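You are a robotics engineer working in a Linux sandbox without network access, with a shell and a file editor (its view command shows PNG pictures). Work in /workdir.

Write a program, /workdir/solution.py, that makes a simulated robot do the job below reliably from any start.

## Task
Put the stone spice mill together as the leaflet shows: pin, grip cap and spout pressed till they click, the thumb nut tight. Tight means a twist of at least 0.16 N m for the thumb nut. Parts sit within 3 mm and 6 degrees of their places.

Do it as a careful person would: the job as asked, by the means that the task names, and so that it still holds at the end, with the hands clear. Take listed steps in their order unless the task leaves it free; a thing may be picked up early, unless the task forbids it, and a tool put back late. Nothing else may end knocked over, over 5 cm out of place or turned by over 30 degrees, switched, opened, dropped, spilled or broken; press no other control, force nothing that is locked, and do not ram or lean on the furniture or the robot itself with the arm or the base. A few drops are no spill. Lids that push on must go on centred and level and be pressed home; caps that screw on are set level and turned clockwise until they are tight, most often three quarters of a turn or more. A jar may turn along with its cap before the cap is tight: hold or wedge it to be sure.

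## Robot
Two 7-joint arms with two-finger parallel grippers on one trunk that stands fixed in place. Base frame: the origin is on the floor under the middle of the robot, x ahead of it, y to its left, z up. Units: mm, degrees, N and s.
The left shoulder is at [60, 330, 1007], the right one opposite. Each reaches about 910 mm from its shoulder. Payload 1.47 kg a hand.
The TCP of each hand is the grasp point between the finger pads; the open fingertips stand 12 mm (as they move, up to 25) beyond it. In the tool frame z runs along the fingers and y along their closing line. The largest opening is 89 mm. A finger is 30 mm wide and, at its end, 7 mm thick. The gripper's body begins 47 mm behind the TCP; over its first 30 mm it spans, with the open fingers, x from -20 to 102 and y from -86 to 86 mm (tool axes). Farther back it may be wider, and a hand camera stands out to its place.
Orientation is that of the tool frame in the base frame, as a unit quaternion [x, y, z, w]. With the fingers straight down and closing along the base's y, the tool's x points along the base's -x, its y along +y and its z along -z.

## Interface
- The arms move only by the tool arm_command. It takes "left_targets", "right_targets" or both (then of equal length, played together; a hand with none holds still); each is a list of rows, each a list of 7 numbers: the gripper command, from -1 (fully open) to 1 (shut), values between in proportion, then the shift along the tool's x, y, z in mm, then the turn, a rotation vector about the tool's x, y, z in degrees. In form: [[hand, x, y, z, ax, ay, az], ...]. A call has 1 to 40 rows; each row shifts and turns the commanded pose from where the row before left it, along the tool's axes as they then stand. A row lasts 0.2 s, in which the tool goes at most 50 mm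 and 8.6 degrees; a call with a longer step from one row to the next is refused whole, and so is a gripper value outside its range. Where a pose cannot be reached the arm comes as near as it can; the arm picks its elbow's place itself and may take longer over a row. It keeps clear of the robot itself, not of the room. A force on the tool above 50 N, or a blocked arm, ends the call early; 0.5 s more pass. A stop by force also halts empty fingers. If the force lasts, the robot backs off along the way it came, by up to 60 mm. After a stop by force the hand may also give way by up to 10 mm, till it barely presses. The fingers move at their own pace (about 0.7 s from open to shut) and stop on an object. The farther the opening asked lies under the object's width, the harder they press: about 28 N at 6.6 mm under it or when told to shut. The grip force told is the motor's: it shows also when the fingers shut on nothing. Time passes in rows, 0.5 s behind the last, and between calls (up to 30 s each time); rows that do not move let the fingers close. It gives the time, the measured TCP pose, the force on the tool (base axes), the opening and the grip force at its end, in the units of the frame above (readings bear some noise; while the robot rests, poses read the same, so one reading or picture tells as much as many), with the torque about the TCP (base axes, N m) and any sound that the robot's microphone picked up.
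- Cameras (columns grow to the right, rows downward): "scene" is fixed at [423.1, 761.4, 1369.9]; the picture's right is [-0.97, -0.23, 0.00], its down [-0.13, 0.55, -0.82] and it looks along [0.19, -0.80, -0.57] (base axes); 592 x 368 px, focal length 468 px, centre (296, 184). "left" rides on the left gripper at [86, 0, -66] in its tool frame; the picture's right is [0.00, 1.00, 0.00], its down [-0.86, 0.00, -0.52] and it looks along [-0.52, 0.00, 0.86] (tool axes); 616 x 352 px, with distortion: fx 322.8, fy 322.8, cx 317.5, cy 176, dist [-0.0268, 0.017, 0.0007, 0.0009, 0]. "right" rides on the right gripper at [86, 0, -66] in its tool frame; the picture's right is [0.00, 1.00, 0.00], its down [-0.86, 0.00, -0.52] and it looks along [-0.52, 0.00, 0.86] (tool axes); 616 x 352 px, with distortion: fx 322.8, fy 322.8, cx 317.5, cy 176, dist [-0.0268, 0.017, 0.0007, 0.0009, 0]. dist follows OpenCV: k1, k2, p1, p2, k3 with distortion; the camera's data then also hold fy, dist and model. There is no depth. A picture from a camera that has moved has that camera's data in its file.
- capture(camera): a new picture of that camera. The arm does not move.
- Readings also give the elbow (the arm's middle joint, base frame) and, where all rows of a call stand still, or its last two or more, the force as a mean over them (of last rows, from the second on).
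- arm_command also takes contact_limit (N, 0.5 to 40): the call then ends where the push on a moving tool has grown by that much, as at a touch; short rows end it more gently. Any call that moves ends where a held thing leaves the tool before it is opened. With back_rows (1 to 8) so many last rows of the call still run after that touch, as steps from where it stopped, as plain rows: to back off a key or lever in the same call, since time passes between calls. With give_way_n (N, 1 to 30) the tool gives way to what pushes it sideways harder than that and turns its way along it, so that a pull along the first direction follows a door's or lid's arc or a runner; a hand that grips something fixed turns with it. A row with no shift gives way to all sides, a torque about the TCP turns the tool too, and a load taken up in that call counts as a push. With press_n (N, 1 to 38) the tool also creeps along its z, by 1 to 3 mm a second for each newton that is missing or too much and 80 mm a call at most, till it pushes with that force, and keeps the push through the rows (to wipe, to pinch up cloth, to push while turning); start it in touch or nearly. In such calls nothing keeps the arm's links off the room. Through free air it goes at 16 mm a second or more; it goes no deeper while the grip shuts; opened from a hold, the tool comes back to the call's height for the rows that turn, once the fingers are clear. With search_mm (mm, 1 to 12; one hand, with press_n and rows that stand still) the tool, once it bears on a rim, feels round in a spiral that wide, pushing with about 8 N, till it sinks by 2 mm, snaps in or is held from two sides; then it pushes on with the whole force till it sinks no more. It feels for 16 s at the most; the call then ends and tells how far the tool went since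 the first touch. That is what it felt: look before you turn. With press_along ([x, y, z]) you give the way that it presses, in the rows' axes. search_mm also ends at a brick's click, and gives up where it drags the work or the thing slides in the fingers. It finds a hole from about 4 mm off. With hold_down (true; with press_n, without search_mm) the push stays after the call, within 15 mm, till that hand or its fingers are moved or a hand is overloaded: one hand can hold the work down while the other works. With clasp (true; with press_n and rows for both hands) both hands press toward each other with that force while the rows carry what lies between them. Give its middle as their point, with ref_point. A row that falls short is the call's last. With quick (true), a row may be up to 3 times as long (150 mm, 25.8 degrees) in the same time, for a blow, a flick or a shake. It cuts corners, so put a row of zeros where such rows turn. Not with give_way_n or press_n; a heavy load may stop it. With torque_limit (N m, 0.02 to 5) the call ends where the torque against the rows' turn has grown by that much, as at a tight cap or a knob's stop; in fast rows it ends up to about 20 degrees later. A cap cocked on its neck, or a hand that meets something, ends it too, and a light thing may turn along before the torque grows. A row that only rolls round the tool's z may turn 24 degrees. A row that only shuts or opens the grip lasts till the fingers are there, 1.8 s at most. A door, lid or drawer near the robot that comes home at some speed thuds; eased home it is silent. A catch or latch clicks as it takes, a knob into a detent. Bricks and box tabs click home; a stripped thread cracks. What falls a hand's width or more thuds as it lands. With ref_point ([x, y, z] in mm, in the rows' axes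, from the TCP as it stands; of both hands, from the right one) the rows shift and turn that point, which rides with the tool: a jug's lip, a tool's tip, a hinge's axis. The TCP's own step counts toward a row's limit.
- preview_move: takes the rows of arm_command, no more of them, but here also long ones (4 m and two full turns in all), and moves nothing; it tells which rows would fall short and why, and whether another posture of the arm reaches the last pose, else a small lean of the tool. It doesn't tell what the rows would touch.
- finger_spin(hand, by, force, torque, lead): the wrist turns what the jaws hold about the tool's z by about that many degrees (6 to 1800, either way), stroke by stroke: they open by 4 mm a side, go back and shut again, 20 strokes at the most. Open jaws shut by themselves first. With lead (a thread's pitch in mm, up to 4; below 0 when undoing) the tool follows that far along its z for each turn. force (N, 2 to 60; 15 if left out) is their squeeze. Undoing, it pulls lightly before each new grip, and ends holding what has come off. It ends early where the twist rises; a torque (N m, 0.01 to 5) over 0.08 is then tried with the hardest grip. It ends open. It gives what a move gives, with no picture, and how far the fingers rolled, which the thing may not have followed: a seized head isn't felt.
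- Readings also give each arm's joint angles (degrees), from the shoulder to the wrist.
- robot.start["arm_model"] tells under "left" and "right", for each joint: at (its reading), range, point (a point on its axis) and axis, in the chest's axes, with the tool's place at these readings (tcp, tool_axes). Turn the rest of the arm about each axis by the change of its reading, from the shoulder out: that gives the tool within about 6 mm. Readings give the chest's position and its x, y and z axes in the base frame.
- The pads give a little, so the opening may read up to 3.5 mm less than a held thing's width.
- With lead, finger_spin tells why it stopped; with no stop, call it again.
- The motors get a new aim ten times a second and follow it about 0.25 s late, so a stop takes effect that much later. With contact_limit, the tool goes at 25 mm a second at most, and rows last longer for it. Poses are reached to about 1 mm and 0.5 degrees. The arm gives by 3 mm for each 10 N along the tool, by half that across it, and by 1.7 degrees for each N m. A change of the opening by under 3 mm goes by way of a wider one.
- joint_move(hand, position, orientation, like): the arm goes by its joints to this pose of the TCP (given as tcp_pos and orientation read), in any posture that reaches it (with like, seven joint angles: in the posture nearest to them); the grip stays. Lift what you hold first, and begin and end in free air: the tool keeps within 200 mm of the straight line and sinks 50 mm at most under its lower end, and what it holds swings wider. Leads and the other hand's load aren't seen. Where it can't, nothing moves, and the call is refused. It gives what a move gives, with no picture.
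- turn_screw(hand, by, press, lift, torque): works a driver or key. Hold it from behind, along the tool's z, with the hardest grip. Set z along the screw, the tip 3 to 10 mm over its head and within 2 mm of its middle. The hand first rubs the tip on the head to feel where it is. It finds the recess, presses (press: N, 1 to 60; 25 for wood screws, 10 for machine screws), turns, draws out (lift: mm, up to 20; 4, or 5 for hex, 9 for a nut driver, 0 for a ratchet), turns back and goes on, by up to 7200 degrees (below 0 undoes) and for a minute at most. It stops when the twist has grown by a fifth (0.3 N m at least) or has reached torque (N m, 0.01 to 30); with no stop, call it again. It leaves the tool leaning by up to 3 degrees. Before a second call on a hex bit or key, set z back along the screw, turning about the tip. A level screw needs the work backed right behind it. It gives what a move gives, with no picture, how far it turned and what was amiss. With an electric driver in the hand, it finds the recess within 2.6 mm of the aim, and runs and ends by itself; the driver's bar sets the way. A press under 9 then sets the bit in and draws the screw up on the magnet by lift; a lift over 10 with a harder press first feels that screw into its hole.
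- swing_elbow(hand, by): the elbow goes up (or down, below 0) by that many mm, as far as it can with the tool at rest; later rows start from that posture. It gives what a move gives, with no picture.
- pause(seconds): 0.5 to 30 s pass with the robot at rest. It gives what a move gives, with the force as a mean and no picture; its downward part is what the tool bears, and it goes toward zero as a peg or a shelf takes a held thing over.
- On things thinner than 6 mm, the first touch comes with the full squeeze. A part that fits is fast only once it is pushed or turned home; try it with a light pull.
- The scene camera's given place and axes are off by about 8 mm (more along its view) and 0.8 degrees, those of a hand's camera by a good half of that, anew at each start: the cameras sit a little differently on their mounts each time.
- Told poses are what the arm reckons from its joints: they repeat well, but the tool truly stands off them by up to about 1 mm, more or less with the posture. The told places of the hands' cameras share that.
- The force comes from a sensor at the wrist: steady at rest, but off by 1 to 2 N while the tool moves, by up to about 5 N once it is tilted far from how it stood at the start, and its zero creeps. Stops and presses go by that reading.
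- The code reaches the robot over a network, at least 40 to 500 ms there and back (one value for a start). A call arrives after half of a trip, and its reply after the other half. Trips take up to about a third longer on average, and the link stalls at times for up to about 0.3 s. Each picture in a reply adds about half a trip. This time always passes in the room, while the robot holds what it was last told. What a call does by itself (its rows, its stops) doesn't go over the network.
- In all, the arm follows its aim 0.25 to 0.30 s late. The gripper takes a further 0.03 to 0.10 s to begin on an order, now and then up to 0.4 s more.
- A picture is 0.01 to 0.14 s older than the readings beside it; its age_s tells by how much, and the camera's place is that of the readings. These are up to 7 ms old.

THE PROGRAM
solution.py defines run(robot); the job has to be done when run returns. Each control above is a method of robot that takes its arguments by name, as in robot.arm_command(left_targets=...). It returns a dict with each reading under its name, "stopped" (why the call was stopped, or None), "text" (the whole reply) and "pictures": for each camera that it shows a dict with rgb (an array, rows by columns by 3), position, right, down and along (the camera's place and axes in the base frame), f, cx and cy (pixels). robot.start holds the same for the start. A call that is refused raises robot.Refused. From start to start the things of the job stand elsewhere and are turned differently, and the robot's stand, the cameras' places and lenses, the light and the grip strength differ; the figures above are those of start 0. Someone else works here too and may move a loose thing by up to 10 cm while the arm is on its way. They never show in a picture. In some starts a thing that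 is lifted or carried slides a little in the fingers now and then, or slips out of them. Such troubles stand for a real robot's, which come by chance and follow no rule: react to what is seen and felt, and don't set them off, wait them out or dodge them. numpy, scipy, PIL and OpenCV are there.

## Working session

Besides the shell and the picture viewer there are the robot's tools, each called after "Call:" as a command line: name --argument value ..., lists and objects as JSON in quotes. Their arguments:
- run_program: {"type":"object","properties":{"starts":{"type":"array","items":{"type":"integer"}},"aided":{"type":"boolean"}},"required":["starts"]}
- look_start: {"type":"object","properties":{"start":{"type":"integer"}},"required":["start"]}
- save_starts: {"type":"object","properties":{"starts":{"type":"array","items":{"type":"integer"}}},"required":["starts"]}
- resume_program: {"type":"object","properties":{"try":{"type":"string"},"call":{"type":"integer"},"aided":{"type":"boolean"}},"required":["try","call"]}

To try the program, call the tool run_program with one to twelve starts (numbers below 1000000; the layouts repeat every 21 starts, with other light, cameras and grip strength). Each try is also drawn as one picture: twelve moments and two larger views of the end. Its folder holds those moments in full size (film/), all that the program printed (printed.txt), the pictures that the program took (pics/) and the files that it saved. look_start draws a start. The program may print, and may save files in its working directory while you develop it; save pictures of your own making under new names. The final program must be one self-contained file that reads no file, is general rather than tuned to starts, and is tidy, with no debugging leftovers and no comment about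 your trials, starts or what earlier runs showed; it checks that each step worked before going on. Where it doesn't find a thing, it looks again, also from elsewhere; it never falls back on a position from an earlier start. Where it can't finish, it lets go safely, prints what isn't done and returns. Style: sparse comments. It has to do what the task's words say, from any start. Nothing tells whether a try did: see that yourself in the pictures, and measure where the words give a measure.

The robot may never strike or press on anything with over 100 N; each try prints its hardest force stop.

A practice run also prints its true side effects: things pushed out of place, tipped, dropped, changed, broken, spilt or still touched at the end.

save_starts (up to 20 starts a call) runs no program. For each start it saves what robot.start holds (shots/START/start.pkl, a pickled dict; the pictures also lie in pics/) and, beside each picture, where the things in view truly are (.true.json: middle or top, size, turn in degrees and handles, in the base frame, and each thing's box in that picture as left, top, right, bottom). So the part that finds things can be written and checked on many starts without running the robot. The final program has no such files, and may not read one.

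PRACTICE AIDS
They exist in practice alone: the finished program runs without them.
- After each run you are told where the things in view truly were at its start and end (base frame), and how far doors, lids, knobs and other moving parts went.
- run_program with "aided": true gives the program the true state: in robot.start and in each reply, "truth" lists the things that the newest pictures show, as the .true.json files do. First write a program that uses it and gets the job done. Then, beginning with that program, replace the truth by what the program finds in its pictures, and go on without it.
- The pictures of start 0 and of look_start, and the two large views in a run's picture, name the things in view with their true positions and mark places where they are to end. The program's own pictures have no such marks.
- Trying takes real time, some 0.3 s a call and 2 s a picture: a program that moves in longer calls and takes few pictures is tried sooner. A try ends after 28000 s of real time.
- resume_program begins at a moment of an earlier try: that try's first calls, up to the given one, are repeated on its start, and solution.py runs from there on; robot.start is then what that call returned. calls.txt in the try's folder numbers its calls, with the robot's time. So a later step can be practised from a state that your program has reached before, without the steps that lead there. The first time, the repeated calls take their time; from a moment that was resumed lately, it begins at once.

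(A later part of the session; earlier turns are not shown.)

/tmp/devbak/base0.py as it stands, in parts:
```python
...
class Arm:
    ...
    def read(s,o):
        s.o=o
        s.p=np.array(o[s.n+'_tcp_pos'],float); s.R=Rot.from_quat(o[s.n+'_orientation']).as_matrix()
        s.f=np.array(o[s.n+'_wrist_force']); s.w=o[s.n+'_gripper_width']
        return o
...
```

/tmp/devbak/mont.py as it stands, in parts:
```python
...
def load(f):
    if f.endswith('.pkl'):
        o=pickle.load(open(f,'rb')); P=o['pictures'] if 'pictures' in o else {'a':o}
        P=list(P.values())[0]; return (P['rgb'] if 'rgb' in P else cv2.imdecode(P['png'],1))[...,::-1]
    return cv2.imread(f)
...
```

```bash
cd /workdir; cat dev/30_hand.py
```

```text
class Trouble(Exception):
    """A step did not work out as planned."""


class Hand:
    def __init__(self, robot, name, world):
        self.robot, self.name, self.world = robot, name, world
        self.side = 1 if name == "left" else -1
        start = robot.start
        self.shoulder = np.add(start["chest position"], start["arm_model"][name]["point"][0])
        self.asked, self.parked, self.clicked = FULL_OPEN, False, False
        self.part = self.hold = self.span = self.sag = self.table_tint = None
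        self.mount, self.heading_for, self.mishaps = MOUNT, None, []
        self.note(start)
        self.aim = self.tool

    def note(self, reply):
        place, orientation, self.force, self.joints = (
            np.array(reply[f"{self.name}_{key}"], float) for key in ("tcp_pos", "orientation", "wrist_force", "joint angles"))
        self.tool = Frame(place, Rotation.from_quat(orientation).as_matrix())
        self.width, self.stopped = float(reply[f"{self.name}_gripper_width"]), reply.get("stopped")
        self.clicked |= bool(re.search("heard:.*(snap|click)", reply.get("text", "")))
        NOTE(self, reply)

    def look(self):
        reply = self.robot.capture(camera=self.name)
        SAVE(self, reply)
        return View(reply["pictures"][self.name], self)

    def radial(self, p):
        return np.degrees(np.arctan2(p[1] - self.shoulder[1], p[0] - self.shoulder[0]))

    def bearing(self, tool):
        return wrap(tool.heading - self.radial(tool.p))

    def stretch(self, tool):
        return np.linalg.norm(wrist_of(tool, self.shoulder)[0] - self.shoulder)

    def twisted(self, degrees):
        """Whether the arm has strayed that far from its plain posture."""
        return max(abs(self.joints[0]) - 60, abs(self.joints[2]), abs(self.joints[4]) - 12) > degrees

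    def balls(self, tool, width, load=False):
        balls = [carried(tool, hand_balls(round(min(width, FULL_OPEN)))), arm_balls(tool, self.shoulder)]
        if load and self.part:
            balls += [carried(tool @ self.hold - sag * UP, part_balls(self.part)) for sag in {0, self.sag}]
        return np.vstack(balls)

    def strain(self, tool, solids, width, rise):
        """How awkward a pose is that is reached from straight above; infinite where it cannot be had."""
        bearing, stretch = abs(self.bearing(tool)), max(self.stretch(tool), self.stretch(tool + rise * UP))
        if bearing > 130 or not 250 < stretch < FULL_SPAN:
            return np.inf
        gap = self.world.gap(self.balls(tool, width), solids)
        if gap < 1:
            return np.inf
        across = max(0, -self.side * tool.p[1] - 60) / 25
        repeats = sum(np.linalg.norm((tool.p - pose.p)[:2]) < 25 and np.sum(tool.R * pose.R) > 2.9 for pose in self.mishaps)
        return (2.5 * max(0, 5 - gap) + (bearing / 70) ** 2 + across + 6 * repeats
                + max(0, stretch - 600) / 15 + max(0, stretch - EASY_SPAN) + self.parked / 2)

    def line(self, a, b, step=30, swing=7):
        """Poses from a to b; the wrist rolls the way round that its last joint allows."""
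        bearing = self.bearing(a)
        if a is self.aim:
            bearing = self.side * self.joints[6] + wrap(bearing - self.side * self.joints[6])
        begin, end = self.radial(a.p) + bearing, self.radial(b.p) + self.bearing(b)
        if abs(wrap(end - begin)) < 10:
            end = begin + wrap(end - begin)
        start = spin(-begin) @ a.R
        lean = turn_of(start.T @ spin(-end) @ b.R)
        angle = abs(end - begin) + np.linalg.norm(lean)
        count = int(max(1, np.ceil(np.linalg.norm(b.p - a.p) / step), np.ceil(angle / swing)))
        return [Frame(a.p + (b.p - a.p) * t, spin(begin + (end - begin) * t) @ start @ turn(lean * t))
                for t in np.arange(1, count + 1) / count]

    def send(self, steps, **options):
        """Plays steps of the tool; tells whether they were stopped. Raises Trouble when the held part is gone."""
        rows = [[float(np.clip(1 - 2 * self.asked / FULL_OPEN, -1, 1)), *map(float, step)] for step in steps]
        for i in range(0, len(rows), 40):
            self.note(self.robot.arm_command(**{f"{self.name}_targets": rows[i:i + 40]}, **options))
            TRACE(self, rows[i:i + 40], options)
            if self.stopped:
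                break
        if self.stopped or "press_n" in options or self.miss(self.aim) > 3:
            self.aim = self.tool
        elif np.any(steps):
            trust = min(1, 0.3 + np.linalg.norm(np.array(steps)[:, :3], axis=1).sum() / 200)
            self.aim = self.aim + trust * (self.tool.p - self.aim.p)
        if self.part and self.width < self.span - 4.5:
            name, self.part = self.part, None
            self.world.last_seen[name] = self.tool.p
            raise Trouble(f"the {TITLES[name]} slipped out of the fingers")
        return bool(self.stopped)

    def follow(self, poses, wait=0, rest=0, **options):
        steps, most = [], 3 if options.get("quick") else 1
        for pose in poses:
            shift, swing = self.aim.R.T @ (pose.p - self.aim.p), turn_of(self.aim.R.T @ pose.R)
            count = int(max(1, np.ceil(np.linalg.norm(shift) / 45 / most), np.ceil(np.linalg.norm(swing) / 8.4 / most)))
            steps += [[*turn(swing * k / count).T @ shift / count, *swing / count] for k in range(count)]
            self.aim = pose
        return self.send([STILL] * wait + steps + [STILL] * rest, **options)

    def move(self, goal, step=15, **options):
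        return self.follow(self.line(self.aim, goal, step), **options)

    def descend(self, goal, careful=(0,), limit=5):
        """Goes over the goal and straight down to it, slowly near the careful heights; tells whether it touched."""
        height = self.aim.p[2] - goal.p[2]
        poses = self.line(self.aim, goal + height * UP, 4, 2)
        while height > 0:
            height = max(0, height - (1.5 if any(-3 < height - h < 7 for h in careful) else 4.5))
            poses.append(goal + height * UP)
        return self.follow(poses, contact_limit=limit)

    def press(self, force, poses=(), **options):
        return self.follow(poses, rest=5, press_n=force, press_along=(self.tool.R.T @ -UP).tolist(), **options)

    def rise(self, height, step=12):
        self.move(self.within_reach(self.aim + height * UP, FULL_SPAN), step, rest=2)

    def tug(self):
        """Pulls lightly, the second time from where any push has eased off; tells whether what is held is fast."""
        before = self.tool.p[2]
        for _ in range(2):
            self.follow([self.aim + height * UP for height in range(1, 6)], contact_limit=4)
        return self.tool.p[2] < before + 2.5

    def miss(self, goal):
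        return np.linalg.norm(goal.p - self.tool.p) + np.linalg.norm(turn_of(goal.R.T @ self.tool.R))

    def open_to(self, width, rows=2):
        self.asked = width
        self.send([STILL] * rows)

    def within_reach(self, tool, span=EASY_SPAN):
        for _ in range(4):
            excess = self.stretch(tool) - span
            if excess <= 0:
                break
            tool = tool + (excess + 1) * unit((self.shoulder - tool.p) * LEVEL)
        return tool

    def ways(self, goal):
        """Ways to the goal, the lowest first; a part stays near the table till it is well inside the edge."""
        here, low = self.aim, max(self.aim.p[2], goal.p[2])
        far = np.linalg.norm((goal.p - here.p)[:2]) > 50
        if far:
            low = max(low, self.world.table_z + (70 if self.part else 140))
        else:
            yield [here, goal]

        def raised(tool, height):
            return Frame([*tool.p[:2], low + height], tool.R)

        if self.part and far and here.p[2] < self.world.table_z + 130:
            held = (here @ self.hold).p
            if low < here.p[2] + 40:
                yield [here, raised(here, 0), raised(goal, 0), goal]
            for overs, spot in product(((0, 25), (70,)), self.world.lifting_spots(self.part, held, (goal @ self.hold).p)):
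                for height, over in product((12, 35, 55), overs):
                    bend = here + (spot - held) * LEVEL + height * UP
                    top = raised(Frame(bend.p, goal.R), over)
                    if all(280 < self.stretch(t) < FULL_SPAN and abs(self.bearing(t)) < 135 for t in (bend, top)):
                        yield [here, here + height * UP, bend, top, raised(goal, over), goal]
        for height, back in [*product((0, 25, 50, 80, 120, 170, 230), [0]), *product((60, 150, 260), [120])]:
            up = raised(here, height), raised(goal, height)
            inward = [t + back * unit((self.shoulder - t.p) * LEVEL) for t in up if back]
            yield [here, up[0], *inward, up[1], goal]
        for height, reach, angle in product((0, 80, 170), (90, 180), range(0, 360, 45)):
            aside, up = reach * spin(angle)[:, 0], (raised(here, height), raised(goal, height))
            yield [here, up[0], up[1] + aside, goal + aside, goal]
            yield [here, here + aside, up[0] + aside, up[1], goal]

    def path(self, stops, step, swing):
        span = max(EASY_SPAN, self.stretch(stops[0]), self.stretch(stops[-1]))
        return [self.within_reach(t, span + 0.5) for a, b in zip(stops, stops[1:]) if np.any(a.p != b.p) or b is stops[-1]
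                for t in self.line(a, b, step, swing)]

    def route(self, goal):
        solids, width, best = self.world.solids(), max(self.width, self.asked), (-3, None)
        ends = [(t.p[:2], min(4, self.world.gap(self.balls(t, width, True), solids)) - 1) for t in (self.aim, goal)]
        for stops in self.ways(goal):
            slack = 0
            for t in self.path(stops, 12, 5):
                need = min(18, *[gap + 0.2 * np.linalg.norm(t.p[:2] - p) for p, gap in ends])
                slack = min(slack, self.world.gap(self.balls(t, width, True), solids) - need)
                if slack <= best[0]:
                    break
            best = max(best, (slack, stops), key=first)
            if slack >= 0:
                break
        if best[1] is None:
            raise Trouble(f"the {self.name} hand has no free way")
        return best[1]

    def travel(self, goal):
        self.parked, self.heading_for, step = False, goal, 25 if self.part else 40
        poses = self.path(self.route(goal), step, 7)
        poses[-1:] = self.line(poses[-2] if len(poses) > 1 else self.aim, goal, step / 3, 3)
        if self.follow(poses, rest=2):
            raise Trouble(f"the {self.name} hand was stopped on its way")
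        if self.miss(goal) > 3:
            self.move(goal, rest=2)
        if self.miss(goal) > 8:
            raise Trouble(f"the {self.name} hand fell short")

    def park(self):
        """Goes to the side, and there takes the arm's plain posture again; a cramped arm goes by its joints."""
        if self.parked:
            return
        home = Frame([350, self.side * 400, self.world.table_z + 300], attitude(0, 10))
        self.follow(self.path(self.route(home), 40, 7), rest=2)
        for _ in range(12):
            if not self.stopped and self.tool.p[2] < home.p[2] - 50:
                self.rise(50)
        if self.stopped or self.tool.p[2] < home.p[2] - 110:
            raise Trouble(f"the {self.name} hand did not get out of the way")
        if self.twisted(25) or self.miss(home) > 8:
            with suppress(self.robot.Refused):
                self.note(self.robot.joint_move(
                    hand=self.name, position=home.p.tolist(), orientation=Rotation.from_matrix(home.R).as_quat().tolist(),
                    like=[-14, -46, 0, 146, 0, 70, -14]))
                TRACE(self, [], {"joint_move": 1})
                self.aim = self.tool
        if self.miss(home) > 30:
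            raise Trouble(f"the {self.name} hand did not get to its place at the side")
        self.parked = True
```

```bash
cd /workdir; cat dev/50_job.py
```

```text
LOOSE = ("stone", "rest", "cup", "sieve", "spout", "bar", "grip", "cap", "nut", "spacer", "pin", "steel", "leather")
CLICKS = {"pin": (0, 0, 76), "cap": (0, 0, 19), "spout": (-8, 0, 3)}
FAINT = {"pin": 0.1, "steel": 0.15, "stone": 0.35}
TABLE_GUESS, NUT_TRAVEL, NUT_PITCH, NUT_TWIST = 730.0, 7.5, 1.25, 0.2
STONE_PLAY, STONE_WEIGHT = np.array([1.1, 0.6, 3.5]), 7.0


class Job:
    def __init__(self, robot):
        self.robot, self.scene = robot, Scene(TABLE_GUESS)
        self.hands = [Hand(robot, name, self.scene) for name in ("left", "right")]
        self.planner = Planner(self.scene, self.hands)
        self.placed, self.done = set(), set()

    def use(self, hand):
        for other in self.hands:
            if other is not hand or hand.twisted(60):
                other.park()
        return hand

    def lose(self, name):
        """Forgets where a thing is, and what was done with it."""
        for part in () if name == "base" else (name, *self.scene.riders(name)):
            self.scene.take(part)
            self.placed.discard(part)
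            self.done.discard(part)
        raise Trouble(f"the {TITLES[name]} is not where it should be")

    def overlook(self, hand, x, y):
        hand.parked = False
        hand.move(Frame([x, hand.side * y, TABLE_GUESS + 320], attitude(0, 31)), step=40, rest=3)
        return hand.look()

    def survey(self):
        """Looks over the table with both hands, calibrates their cameras, and finds everything."""
        scene, seen, fingers = self.scene, {}, {}
        for hand in self.hands:
            seen[hand] = [self.overlook(hand, 400, 200), self.overlook(hand, 600, 220)]
            fingers[hand] = seen[hand][-1:]
            for width in (45, 8):
                hand.open_to(width, 6)
                fingers[hand].append(hand.look())
            hand.asked = FULL_OPEN
            seen[hand].append(self.overlook(hand, 780, 180))
            hand.park()
            calibrate(hand, fingers[hand])
            hand.table_tint = table_tint(seen[hand], scene.table_z)
        sure, mill = scene.find_mill([seen[hand][k] for k in (1, 2, 0) for hand in self.hands])
        for hand in self.hands:
            if sure < 0.3:
                seen[hand] += [self.overlook(hand, x, y) for x, y in ((640, 400), (690, 50), (490, 50))]
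                hand.park()
                sure, mill = scene.find_mill(seen[hand][3:])
        LOG("mill", round(sure, 2))
        if sure < 0.3:
            raise Trouble("the mill is not in sight")
        views = sum(seen.values(), [])
        scene.table_z = np.mean([calibrate(hand, fingers[hand], seen[hand], mill).p[2] for hand in self.hands]) + 0.4
        scene.put("base", refine(views, "base", Frame([*mill.p[:2], scene.table_z], mill.R), [2, 2, 0, 0, 0, 2]))
        scene.find_table(views)
        sure, leaflet = scene.find_leaflet(views)
        if sure > 0.6:
            scene.put("leaflet", leaflet)
        for group in (LOOSE[:2], LOOSE[2:]):
            for least, name in product((0.45, 0.28), group):
                if name not in scene.things:
                    scene.find(views, name, least)
            for name in [name for name in group if name not in scene.things]:
                with suppress(Trouble):
                    self.search(name)
        LOG("survey", round(scene.table_z, 1), ERR(scene))

    def view_of(self, name, spot, shift, lowest):
        """A picture of a spot, shifted to the side, from as low as is safe with the named thing anywhere below."""
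        scene, solids, options = self.scene, self.scene.solids(), []
        for hand, height in product(self.hands, range(lowest, 351, 40)):
            heading = hand.radial(spot)
            place = spot * LEVEL + spin(heading) @ [-70, shift, scene.table_z + height]
            tool = hand.within_reach(Frame(place, attitude(heading, 31)))
            close = max(0, 20 + SHAPES[name].high[2] - scene.gap(hand.balls(tool, FULL_OPEN), solids))
            options.append((height + 10 * close + np.linalg.norm(spot - hand.shoulder) + 150 * hand.parked, hand, tool))
        _, hand, tool = min(options, key=first)
        self.use(hand).asked = FULL_OPEN
        hand.travel(tool)
        return hand.look()

    def sightings(self, name):
        """Looks where a thing was last seen, then over the whole table, and checks each lead from two sides."""
        scene, checked = self.scene, []
        centre = np.append(scene.corners.mean(0), scene.table_z)
        last = scene.last_seen.get(name, centre)
        spots = [centre + 0.6 * (np.append(p, scene.table_z) - centre)
                 for p in (*scene.corners, *(scene.corners + np.roll(scene.corners, 1, 0)) / 2)]
        for spot in [last, *sorted(spots, key=lambda p: np.linalg.norm(p - last))]:
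            wide = self.view_of(name, spot, 0, 230)
            self.follow_others(wide, name)
            leads = [at @ SHAPES[name].middle for sure, at in scene.locate([wide], name, True)[:3] if sure > 0.2]
            LOG("glimpse", name, [p.round() for p in leads])
            for lead in leads + [spot] * (spot is last):
                if all(np.linalg.norm((lead - other)[:2]) > 35 for other in checked):
                    checked.append(lead)
                    views = [self.view_of(name, lead, shift, 130) for shift in (-100, 100)] + [wide]
                    for sure, at in scene.locate(views, name, True, lead)[:1]:
                        LOG("checked", name, round(sure, 2), at.p.round(1), round(at.tilt), POSE(name, at), "wide", SHOT(wide))
                        yield sure, at, views

    def search(self, name):
        scene, best = self.scene, (0, None, None)
        for sighting in self.sightings(name):
            best = max(best, sighting, key=first)
            if best[0] > 0.32:
                break
        if best[0] < 0.22:
            raise Trouble(f"the {TITLES[name]} is not in sight")
        scene.note(best[2], name, best[1])
        if scene.near_seat(name, scene.things[name], 15 if name == "stone" else 6):
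            self.seated(name, name not in (*CLICKS, "nut", "stone"))

    def seated(self, name, fits):
        self.scene.carriers[name] = "stone" if name == "bar" else SEATS[name][0]
        self.placed.add(name)
        if fits:
            self.done.add(name)

    def follow_mill(self, view):
        """Measures the mill anew; tells whether it is still about where it was."""
        scene, before = self.scene, self.scene.things["base"]
        found, sure = None, -1
        for rise in (0, -1.5, 1.5):
            if sure < 0.68:
                guess = Frame([*before.p[:2], scene.table_z + rise], before.R)
                found, sure = max((found, sure), scene.track(view, "base", guess, within=10, height=0.5), key=itemgetter(1))
        LOG(" mill", (found.p - before.p).round(1), round(wrap(found.yaw - before.yaw), 1), round(sure, 2), OFF("base", found))
        if sure < 0.35 or apron(view, found) < -0.3:
            return False
        scene.put("base", found)
        return True

    def find_mill(self, hand):
        """Looks for the mill from high above where it was, and once more from farther back if in doubt."""
        scene, best, middle = self.scene, (0, None), self.scene.things["base"].p + 90 * UP
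        heading = hand.radial(middle)
        R = spin(heading - hand.tool.heading) @ hand.tool.R if hand.part else attitude(heading, 31)
        eye = Frame(R=R) @ hand.mount
        for ahead in (0.12, 0.3):
            ray = eye.R @ [0, -ahead, 1]
            hand.travel(hand.within_reach(Frame(middle + 340 * ray / ray[2] - eye.p, R)))
            view = hand.look()
            if hand.part:
                view.ignore_load()
            best = max(best, scene.find_mill([view]), key=first)
            LOG(" mill found", round(best[0], 2), best[1] and (best[1].p - scene.things["base"].p).round(1), best[1] and OFF("base", best[1]))
            if best[0] > 0.45:
                break
        if best[0] < 0.3:
            raise Trouble("the mill is not in sight")
        scene.put("base", best[1])

    def follow_seat(self, view, name):
        """Measures the mill and the part of it that the named one goes on."""
        scene = self.scene
        if not self.follow_mill(view):
            return False
        if name == "bar":
            self.stone_error(view)
        elif SEATS[name][0] == "stone":
            stone = scene.things["stone"]
            bar, sure = scene.track(view, "bar", scene.things["bar"], within=1, swing=9)
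            slack = wrap(bar.yaw - stone.yaw, 180)
            LOG(" on bar", round(slack, 1), round(sure, 2), OFF("stone", stone))
            if sure > 0.25:
                scene.put("stone", stone @ Frame(R=spin(slack - np.clip(slack, -0.7, 0.7))))
                scene.things["bar"] = Frame(scene.things["bar"].p, bar.R)
        elif name == "sieve":
            cup, sure = scene.track(view, "cup", scene.things["cup"], within=3)
            LOG(" on cup", (cup.p - scene.things["cup"].p).round(1), round(sure, 2), OFF("cup", cup))
            if sure > 0.3:
                scene.put("cup", cup)
        return True

    def follow_others(self, view, skip):
        for name in LOOSE:
            if name in self.scene.things and name not in self.placed and name != skip and not self.scene.carriers.get(name):
                sure, share = judge([view], name, self.scene.things[name], self.scene.screens(name))
                if share > 0.8 and sure < 0.2 and self.scene.track(view, name, self.scene.things[name])[1] < 0.25:
                    LOG(" lost sight of", name)
                    self.scene.find([view], name)

    def close_on(self, name, grasp):
        """Measures a thing from just above, goes down and shuts the fingers on it."""
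        scene, hand, at = self.scene, self.use(grasp.hand), self.scene.things[name]
        hold, hand.asked, fallen = grasp.tool.inverse @ at, grasp.opening, at.tilt > 6
        heights = (at @ SHAPES[name].points)[:, 2] - (at @ grasp.point)[2]
        hand.travel(hand.within_reach(grasp.tool + max(self.planner.rise(name, at), heights.max() + 15) * UP, FULL_SPAN))
        if abs(hand.joints[0]) > 145 or hand.joints[5] < -70:
            raise Trouble(f"the {hand.name} arm is too cramped")
        view = hand.look()
        found, sure = scene.track(view, name, at, swing=12 if name == "stone" else 6 * (name in KEYED or fallen))
        LOG(" pick", name, (found.p - at.p).round(1), round(wrap(found.yaw - at.yaw), 1), round(sure, 2), POSE(name, found) if fallen else OFF(name, found))
        if sure < FAINT.get(name, 0.2):
            self.lose(name)
        scene.put(name, found)
        self.follow_others(view, name)
        tool = found @ hold.inverse
        if scene.gap(hand.balls(tool, hand.asked), self.planner.obstacles(name, at)) < -0.5:
            raise Trouble(f"the way to the {TITLES[name]} is blocked")
        hand.descend(tool - 2.5 * grasp.shallow * UP, limit=3)
        if hand.tool.p[2] > tool.p[2] + (5 if fallen else 2.5):
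            self.lose(name)
        hand.open_to(0, 3)
        LOG(" shut", hand.width, (hand.tool.p - tool.p).round(1), hand.force)
        if not max(0.8, grasp.width - 4.5 - 3 * fallen) < hand.width < grasp.width + 3 + 4 * fallen:
            self.lose(name)
        return hand, centred(hand.tool.inverse @ found, hold, grasp.point)

    def take_hold(self, name, grasp):
        hand, hand.hold = self.close_on(name, grasp)
        hand.part, hand.span, hand.sag = name, hand.width, 0
        self.scene.take(name)
        self.placed.discard(name)
        return hand

    def slide(self, move):
        """Draws the stone or the mill along the table."""
        scene, name = self.scene, move.name
        hand, hold = self.close_on(name, move.grasp)
        before = scene.things[name]
        hand.move(Frame(hand.aim.p + (move.stop @ hold.inverse.p - hand.aim.p) * LEVEL, move.stop.R @ hold.R.T), 4, rest=2)
        LOG(" slid", name, hand.force, hand.torque, hand.width, hand.stopped)
        after = hand.tool @ hold
        scene.put(name, Frame([*after.p[:2], before.p[2]], spin(after.yaw)))
        hand.asked = move.grasp.opening
        hand.move(hand.within_reach(hand.aim + 75 * UP, FULL_SPAN), 12, wait=3, rest=2)
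        if name == "base":
            return self.find_mill(hand)
        found, sure = scene.track(hand.look(), name, scene.things[name], within=15, swing=24)
        LOG(" slid to", (found.p - scene.things[name].p).round(1), round(wrap(found.yaw - after.yaw)), round(sure, 2), OFF(name, found))
        scene.put(name, found)
        if sure < 0.55:
            scene.take(name)

    def has_slid(self, hand, view):
        """Checks how the part sits in the fingers."""
        name, held = hand.part, hand.tool @ hand.hold
        if name == "stone" and fit_stone(view, held, 6, 8, ())[1] < 0.25:
            raise Trouble("the top stone hangs askew in the fingers")
        found, sure = plumb(view, name, held, np.arange(-24, 13, 1.5), ())
        LOG(" held", name, (found.p - held.p).round(1), round(sure, 2), round(judge([view], name, held)[0], 2), OFF(name, held), XY(view, name, held))
        if name in (*FAINT, "leather") or abs(found.p[2] - held.p[2]) < 2.5:
            return False
        if sure < max(0.35, judge([view], name, held)[0] + 0.12):
            return False
        hand.hold = hand.tool.inverse @ refine([view], name, found, [0.5, 0.5, 2, 0.5, 0.5, name in KEYED])
        return True

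    def hover(self, hand, stop=None):
        """Brings the held part over its seat or the stop, as the picture there shows both; gives the frame to let go in."""
        scene, name, measured = self.scene, hand.part, False
        for _ in range(5):
            goal = stop or scene.seat(name)
            place = self.planner.landing(name, hand, hand.hold, hand.span + 1.5, goal).place
            if place is None:
                raise Trouble(f"the {TITLES[name]} cannot be set down as it is held")
            hand.travel(Frame(goal.p + self.planner.rise(name, goal) * UP, place.R) @ hand.hold.inverse)
            view = hand.look()
            if self.has_slid(hand, view):
                continue
            if stop:
                return place
            view.ignore_load()
            if not self.follow_seat(view, name) and not measured:
                self.find_mill(hand)
                measured = True
                continue
            place = scene.seat(name) @ goal.inverse @ place
            if np.linalg.norm((place.p - hand.tool @ hand.hold.p) * LEVEL) < 6:
                return place
        raise Trouble(f"the place for the {TITLES[name]} could not be measured")

    def release(self, hand, at, rise):
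        name, hand.part = hand.part, None
        hand.asked = hand.span + 1.5 + ROOM_TO_RELEASE
        self.scene.put(name, at)
        hand.move(hand.within_reach(hand.aim + rise * UP, FULL_SPAN), 12, wait=2, rest=2)

    def set_aside(self, hand, stop):
        name, place = hand.part, self.hover(hand, stop)
        drop = place.p[2] - stop.p[2]
        hand.descend(place @ hand.hold.inverse - (0 if drop else 4) * UP, (4,), limit=3)
        LOG(" aside", name, round(place.tilt), (hand.tool @ hand.hold.p - place.p).round(1), hand.force)
        self.release(hand, Frame(stop.p, place.R), height_of(name, place) + 15)

    def lower(self, hand, place):
        """Takes the held part down to its place, feeling for the way where it bears; tells whether it got there."""
        name, hand.clicked = hand.part, False
        drop, goal = place.p[2] - self.scene.seat(name).p[2], place @ hand.hold.inverse
        beyond, near = 0 if drop > 1 else 2.5, 5 if name in CLICKS else 2.5

        def short():
            return hand.tool.p[2] - goal.p[2]

        hand.descend(goal - beyond * UP, (beyond, SEATS[name][2] - drop + beyond))
        LOG(" down", name, (hand.tool.p - goal.p).round(1), hand.force, hand.clicked)
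        if name == "stone":
            return short() < 40
        if name == "sieve" and short() >= near:
            hand.press(8, search_mm=4)
            LOG(" felt", (hand.tool.p - goal.p).round(1), hand.force, hand.clicked)
            return short() < 1.8
        if name in ("leather", "grip") and short() < SEATS[name][2] - drop - 6:
            if short() > near:
                hand.descend(goal, limit=7)
            return True
        for spiral in (2 if name in ("leather", "grip") else 4, 4, 4):
            if short() < (near if name == "cap" else 2.5) or hand.clicked:
                break
            if name == "bar" and short() < 13:
                wiggle = [[*1.2 * spin(a)[0], 0, 0, 2.5 * np.sin(np.radians(a / 2.5))] for a in range(0, 901, 45)]
                hand.press(4, [moved(hand.aim, change, Frame(hand.tool @ hand.hold.p)) for change in wiggle])
            else:
                hand.press(8, search_mm=spiral)
            LOG(" felt", (hand.tool.p - goal.p).round(1), hand.force, hand.clicked)
        for force in (12, 18) if name in CLICKS and short() < near else ():
            if not hand.clicked:
                hand.press(force)
                LOG(" pressed", force, (hand.tool.p - goal.p).round(1), hand.force, hand.clicked)
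        return hand.clicked or short() < near or name == "nut" and hand.tug()

    def insert(self, hand):
        """Fits the held part; the sieve gets one go for each grasp, as a miss tips it in the fingers."""
        scene, name = self.scene, hand.part
        for _ in range(1 if name == "sieve" else 2):
            place = self.hover(hand)
            if self.lower(hand, place):
                return self.leave(hand, Frame([*place.p[:2], scene.seat(name).p[2]], place.R))
            hand.rise(scene.seat(name).p[2] + SEATS[name][2] + 22 - (hand.tool @ hand.hold).p[2])
        if name == "bar":
            self.done.discard("stone")
        raise Trouble(f"the {TITLES[name]} does not go on")

    def leave(self, hand, at):
        """Lets go of a part on its seat, and looks whether it stays there."""
        scene, name = self.scene, hand.part
        if name == "stone":
            at = self.centre_stone(hand)
        elif name == "cap" and hand.clicked:
            self.turn_stone_back(hand)
            at = scene.seat(name)
        astray = (hand.tool @ hand.hold.p - at.p) * LEVEL
        self.release(hand, at, SEATS[name][2] + 25)
        self.seated(name, False)
        view = hand.look()
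        self.follow_mill(view)
        if name == "stone":
            fits = (abs(self.stone_error(view)) < STONE_PLAY).all()
        else:
            sure = max(plumb(view, name, scene.things[name] + share * astray, np.arange(-3, 4, 1.5), scene.screens(name))[1]
                       for share in (0, 0.5, 1))
            LOG(" placed", name, round(sure, 2), OFF(name, scene.things[name]))
            fits = hand.clicked if name in CLICKS else name != "nut"
            if sure < FAINT.get(name, 0.2) and not hand.clicked:
                self.lose(name)
        if fits:
            self.done.add(name)

    def stone_error(self, view):
        """Measures the stone on the mill: how far it is off along its slot, across it, and in yaw."""
        scene = self.scene
        found, sure = scene.track(view, "stone", scene.things["stone"], within=4, swing=6)
        if sure > FAINT["stone"]:
            scene.put("stone", found)
        error = scene.seat("stone").inverse @ scene.things["stone"]
        LOG(" stone", error.p[:2].round(2), round(error.yaw, 1), round(sure, 2), OFF("stone", found))
        return np.append(error.p[:2], error.yaw)

    def centre_stone(self, hand):
        """Nudges the held stone until its eye is centred on the pin, as the drive bar needs it; gives its frame."""
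        scene, floor = self.scene, hand.aim.p[2] - 1
        for ease in np.linspace(0.5, 1, 9):
            view, held = hand.look(), hand.tool @ hand.hold
            scene.put("stone", Frame([*held.p[:2], scene.seat("stone").p[2]], spin(held.yaw)))
            self.follow_mill(view)
            error, at = self.stone_error(view), scene.things.pop("stone")
            hand.hold = hand.tool.inverse @ at
            if (abs(error) < ease * STONE_PLAY).all() or ease == 1:
                return at
            seat = scene.seat("stone")
            goal = Frame(seat.p, at.R if abs(error[2]) < 1.5 else seat.R) @ hand.hold.inverse
            goal.p[2] = floor
            hand.follow([hand.aim + 3 * UP, goal + 3 * UP, goal + 3 * UP, goal + UP, goal], rest=1)

    def turn_stone_back(self, hand):
        """Turns the stone by its capped peg to where the leaflet shows it, with some more for the arm's give."""
        stone = self.scene.things["stone"]
        error = wrap(self.scene.seat("stone").yaw - stone.yaw)
        if abs(error) > 3.5:
            angles = np.sign(error) * np.arange(1, abs(error) + 3)
            hand.follow([moved(hand.aim, [0, 0, 0, 0, 0, angle], Frame(stone.p)) for angle in angles], contact_limit=16)
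            LOG(" turned back", round(error, 1), hand.force, hand.stopped)
            self.scene.put("stone", stone @ Frame(R=spin(error)))

    def poke(self, name):
        """Presses a part home with the shut fingertips."""
        scene = self.scene
        point, solids = scene.things[name] @ CLICKS[name], scene.solids([name])
        poses = [(hand, grasp_at(point, 0, heading, lean), lean) for hand in self.hands for lean in (4, 8, 12, 18, 24)
                 for heading in (scene.things[name].yaw + np.arange(0, 360, 180 if name == "spout" else 15))]
        over_rim = (name == "spout") * 17 * UP
        cost, hand, tool = min(((hand.strain(tool + over_rim, solids, 0, 30) + lean / 3, hand, tool)
                                for hand, tool, lean in poses), key=first)
        if cost == np.inf:
            raise Trouble(f"no hand can press on the {TITLES[name]}")
        self.use(hand).asked = 0
        hand.travel(tool + 40 * UP)
        before = scene.things[name]
        if not self.follow_seat(hand.look(), name):
            return self.find_mill(hand)
        tool, hand.clicked = scene.things[name] @ before.inverse @ tool, False
        hand.descend(tool - 2 * UP, (4,))
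        for force in (15, 28):
            if not hand.clicked:
                hand.press(force)
                LOG(" poked", force, (hand.tool.p - tool.p).round(1), hand.force, hand.clicked)
        home = hand.clicked or -2.5 < hand.tool.p[2] - tool.p[2] < 0.8
        hand.rise(40)
        if not home:
            self.lose(name)
        self.done.add(name)

    def screw(self):
        """Runs the nut down stroke by stroke, then tightens it till the twist rises at once, time after time."""
        scene = self.scene
        hand, lean, start, end = self.planner.strokes(scene.seat("nut").p + 5 * UP)
        LOG("strokes", hand.name, lean, round(start), round(end))

        def pose(angle, pitch=NUT_PITCH):
            return grasp_at(scene.seat("nut").p + (5 - angle * pitch / 360) * UP, 27, start - angle, lean)

        def angle():
            return (start - hand.tool.heading + 20) % 360 - 20

        self.use(hand).asked = 27 + ROOM_TO_RELEASE
        hand.travel(pose(0) + 25 * UP)
        if not self.follow_mill(hand.look()):
            return self.find_mill(hand)
        hand.descend(pose(0))
        turned, stops, snug, stroke, twist_wanted = 0, 0, False, start - end, 0.3
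        while stops < 6 and turned < 3600:
            if snug:
                # A weak grip slides on the nut at a lower twist, so a little less is asked each time.
                twist_wanted = max(twist_wanted - 0.02, NUT_TWIST)
                hand.open_to(0, 4)
                while snug and stops < 6 and angle() < stroke - 16:
                    snug = hand.follow([pose(a) for a in np.arange(angle() + 4, stroke, 4)[:8]], torque_limit=twist_wanted)
                    stops = snug * (stops + 1)
                    LOG(" tighten", snug, round(angle(), 1), hand.width, hand.force, hand.torque)
            else:
                hand.asked = 22.5
                snug = hand.follow([pose(a) for a in np.linspace(0, stroke, int(stroke / 8) + 2)], wait=2, torque_limit=0.15)
            turned += max(angle(), 40)
            LOG(" stroke", round(turned), snug, hand.width, hand.force, hand.torque)
            if hand.width < 20:
                self.lose("nut")
            if stops < 6:
                hand.asked = 27 + ROOM_TO_RELEASE
                hand.follow([pose(a, 0) for a in np.linspace(angle(), 0, int(abs(angle()) / 20) + 2)], wait=2, rest=1, quick=True)
        fast = stops == 6 and hand.tug()
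        if stops < 6:
            # A nut that turns on and on may be turning the pin with it; a push seats both.
            hand.open_to(0, 4)
            hand.press(18)
        hand.asked = 27 + ROOM_TO_RELEASE
        hand.move(hand.aim + 35 * UP, wait=2, rest=2)
        LOG(" fast", fast, hand.look() and OFF("nut", scene.seat("nut")))
        if not fast:
            raise Trouble("the thumb nut does not come tight")
        scene.put("nut", scene.seat("nut") - NUT_TRAVEL * UP)
        self.done.add("nut")

    def carry_out(self, move):
        if move.slide:
            return self.slide(move)
        at = self.scene.things[move.name]
        hand = self.take_hold(move.name, move.grasp)
        unladen = hand.force[2]
        hand.rise(self.planner.rise(move.name, at), 8)
        if move.name == "stone" and unladen - hand.force[2] < STONE_WEIGHT / 2:
            hand.part = None
            raise Trouble("the top stone did not come up with the hand")
        if move.stop is None:
            return self.insert(hand)
        self.set_aside(hand, move.stop)
        if at.tilt > 6:
            self.scene.take(move.name)

    def advance(self, name):
        """Does the next thing that the part still needs."""
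        scene = self.scene
        if name not in scene.things:
            self.search(name)
        elif name not in self.placed:
            move = self.planner.choose(name)
            if move.grasp is None:
                scene.take(name)
                raise Trouble(f"no hand can get at the {TITLES[name]}")
            self.carry_out(move)
        elif name == "stone":
            grasps = self.planner.grasps(name, scene.things[name])
            if not grasps:
                raise Trouble("no hand can centre the top stone")
            self.leave(self.take_hold(name, grasps[0]), None)
        elif name == "nut":
            self.screw()
        else:
            self.poke(name)

    def put_down(self, hand):
        """Sets the held part on a free spot by touch, as it may hang lower in the fingers than is known."""
        name, held, best = hand.part, hand.tool @ hand.hold, Landing(np.inf, None)
        for spot, yaw in product(self.planner.free_spots(name, held.p), range(0, 360, 30)):
            if best.cost > 25:
                stop = posed(name, spin(yaw) @ (held.R if held.tilt > 6 else spin(held.yaw)), spot, self.scene.table_z)
                best = min(best, self.planner.landing(name, hand, hand.hold, hand.span + 1.5, stop), key=first)
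        if best.place is None:
            raise Trouble(f"there is no room to put the {TITLES[name]} down")
        goal, hand.sag = best.place @ hand.hold.inverse, height_of(name, held)
        hand.travel(hand.within_reach(goal + (hand.sag + 15) * UP, FULL_SPAN))
        hand.descend(goal - 2 * UP, (2,), limit=3 + 0.7 * STONE_WEIGHT * (name == "stone"))
        LOG(" put down", name, (hand.tool.p - goal.p).round(1), hand.force)
        self.release(hand, best.place, hand.sag + 15)
        self.scene.take(name)

    def recover(self):
        """Empties the hands safely and lifts them clear."""
        for hand in self.hands:
            if not hand.parked:
                if not hand.part and hand.asked < hand.width:
                    hand.open_to(min(hand.width + ROOM_TO_RELEASE, FULL_OPEN))
                hand.rise(np.clip(self.scene.table_z + 260 - hand.tool.p[2], 0, 90))
                if hand.part:
                    self.put_down(hand)

    def assemble(self):
        effort, shaken = Counter(), False
        while name := next((name for name in SEATS if name not in self.done), None):
            effort[name] += 1
            if effort[name] > 40:
                raise Trouble(f"the {TITLES[name]} could not be fitted")
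            try:
                if shaken:
                    self.recover()
                    self.find_mill(self.use(min(self.hands, key=lambda hand: hand.parked)))
                shaken = False
                self.advance(name)
            except (Trouble, self.robot.Refused) as trouble:
                print(f"{TITLES[name]}: {trouble}")
                LOG("TROUBLE", name, trouble, WHERE(self, name))
                for hand in self.hands:
                    hand.mishaps += [hand.heading_for] * (not hand.parked)
                effort[name] += 3
                shaken = True


def run(robot):
    job = Job(robot)
    try:
        job.survey()
        job.assemble()
    except Exception as trouble:
        print(f"Stopped: {trouble}.")
        LOG("STOPPED", __import__("traceback").format_exc()[-900:])
    with suppress(Trouble, robot.Refused):
        job.recover()
    for hand in job.hands:
        with suppress(Trouble, robot.Refused):
            hand.park()
    left = [TITLES[name] for name in SEATS if name not in job.done]
    print(f"Not done: {', '.join(left)}." if left else "The mill is assembled.")
```

```bash
cd /workdir; python3 - <<'E'
import json,glob
from PIL import Image, ImageDraw
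fs=['068','075','077','080','082','084']
W=Image.new('RGB',(616*2,352*3))
for i,f in enumerate(fs):
    p=f'runs/034_start154/pics/{f}_left.png'
    im=Image.open(p).convert('RGB')
    try:
        j=json.load(open(p[:-4]+'.json')); print(f,{k:j[k] for k in j if k in('position','time_s','age_s')})
    except Exception as e: print(e)
    ImageDraw.Draw(im).text((5,5),f,fill='yellow')
    W.paste(im,(616*(i%2),352*(i//2)))
W.save('/tmp/slip154.png')
E
```

```text
068 {'position': [873.4, 284.3, 967.9], 'age_s': 0.026}
075 {'position': [723.1, 142.6, 1085.8], 'age_s': 0.031}
077 {'position': [721.1, 145.5, 998.6], 'age_s': 0.016}
080 {'position': [721.6, 143.0, 998.7], 'age_s': 0.031}
082 {'position': [721.0, 144.0, 998.9], 'age_s': 0.02}
084 {'position': [721.9, 143.3, 998.7], 'age_s': 0.036}
```

View /tmp/slip154.png

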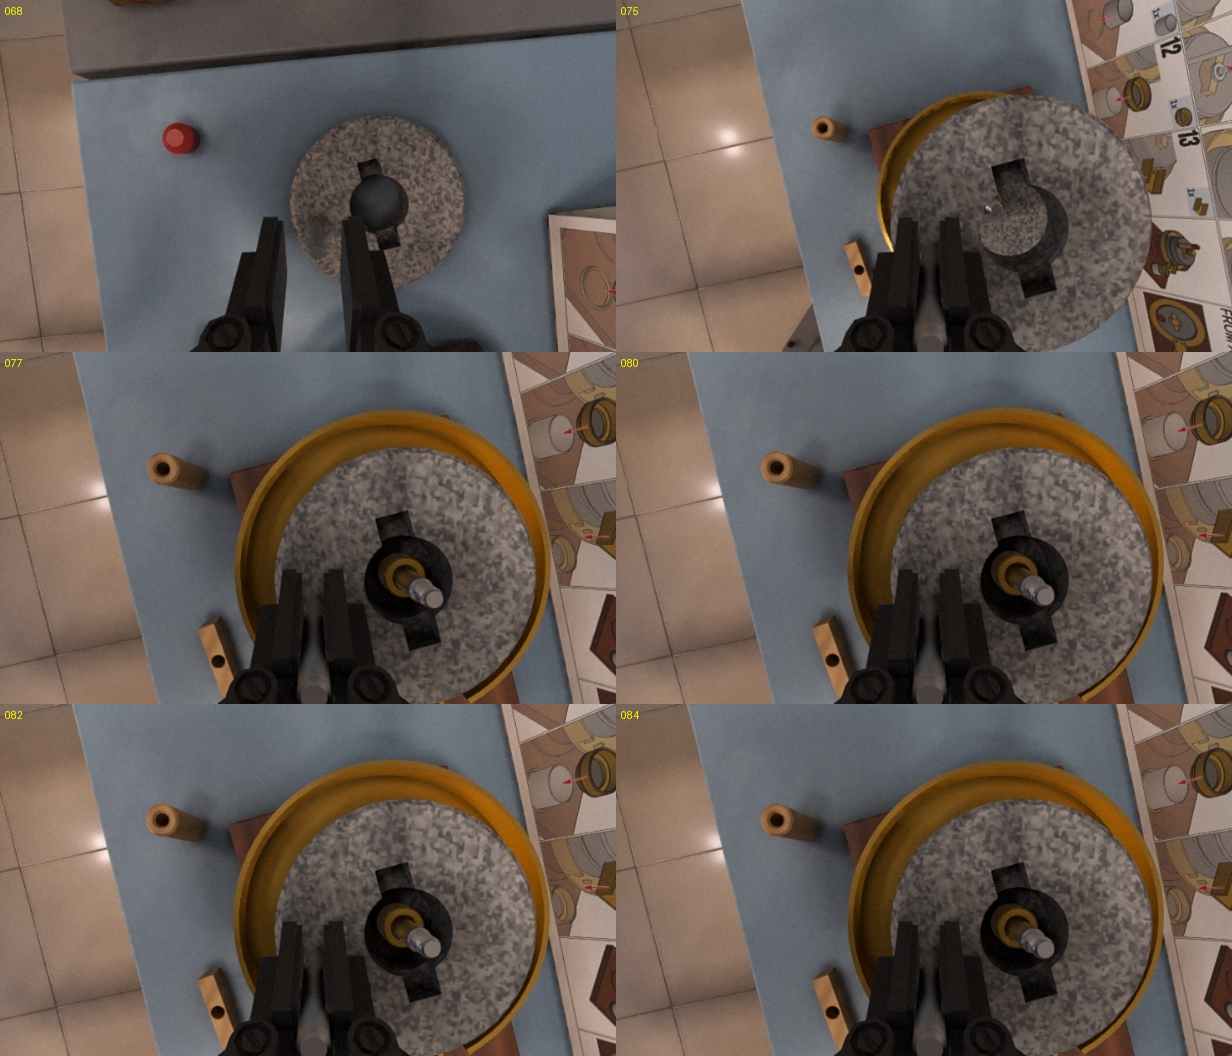

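```bash
cd /workdir; python3 - <<'E'
import json,glob
from PIL import Image, ImageDraw
fs=['093','096','104','106']
W=Image.new('RGB',(616*2,352*2))
for i,f in enumerate(fs):
    p=f'runs/034_start154/pics/{f}_left.png'
    im=Image.open(p).convert('RGB')
    try:
        j=json.load(open(p[:-4]+'.json')); print(f,{k:j[k] for k in j if k in('position','time_s','age_s')})
    except Exception as e: print(e)
    ImageDraw.Draw(im).text((5,5),f,fill='yellow')
    W.paste(im,(616*(i%2),352*(i//2)))
W.save('/tmp/slip154b.png')
E
cat dev/final.sh; python3 -c "import ast;ast.parse(open('/workdir/solution.py').read());print('parses')"; grep -n -E "open\(|LOG|SAVE|TRACE|NOTE\(|truth|pickle" solution.py | head
```

```text
093 {'position': [722.8, 143.1, 1073.4], 'age_s': 0.015}
096 {'position': [599.8, 166.5, 895.9], 'age_s': 0.024}
104 {'position': [683.8, 108.4, 1158.0], 'age_s': 0.043}
106 {'position': [555.6, 153.9, 1062.0], 'age_s': 0.035}
#!/bin/bash
cd /workdir/dev; cat [0-9][0-9]_*.py | grep -vE '^\s*(LOG|TRACE|NOTE|SAVE)\(' > ${1:-../solution.py}; python3 -m py_compile ${1:-../solution.py}
parses
```

View /tmp/slip154b.png

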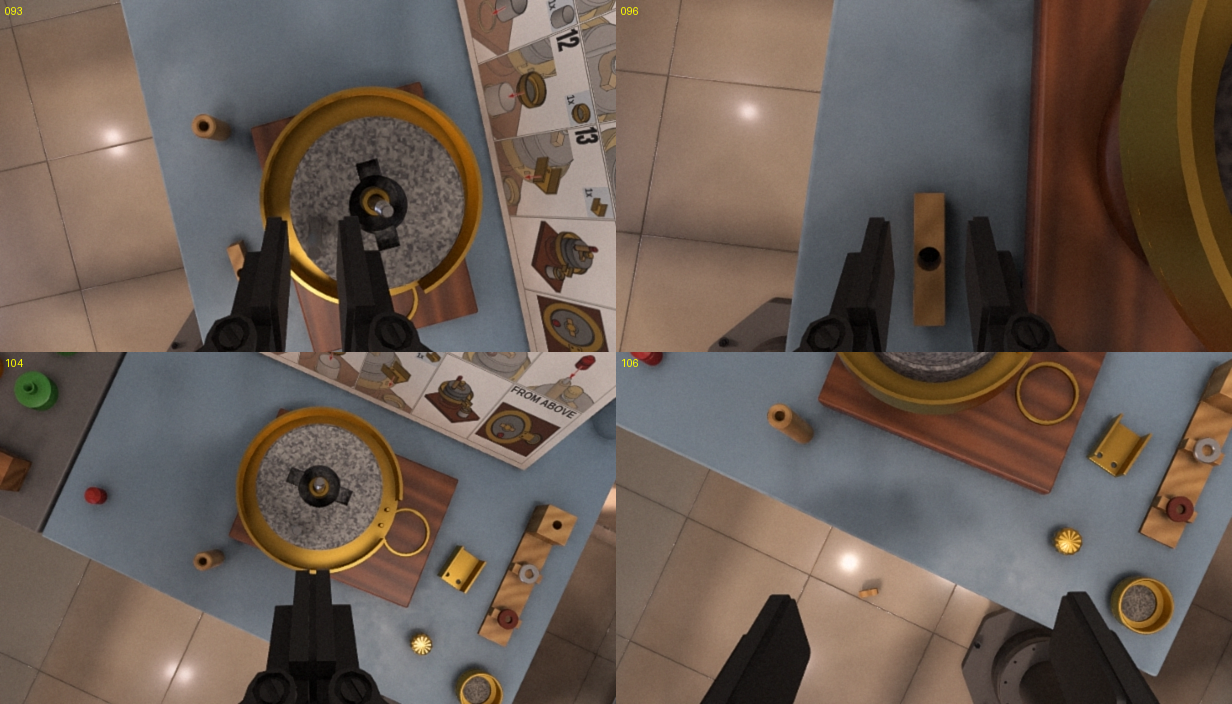

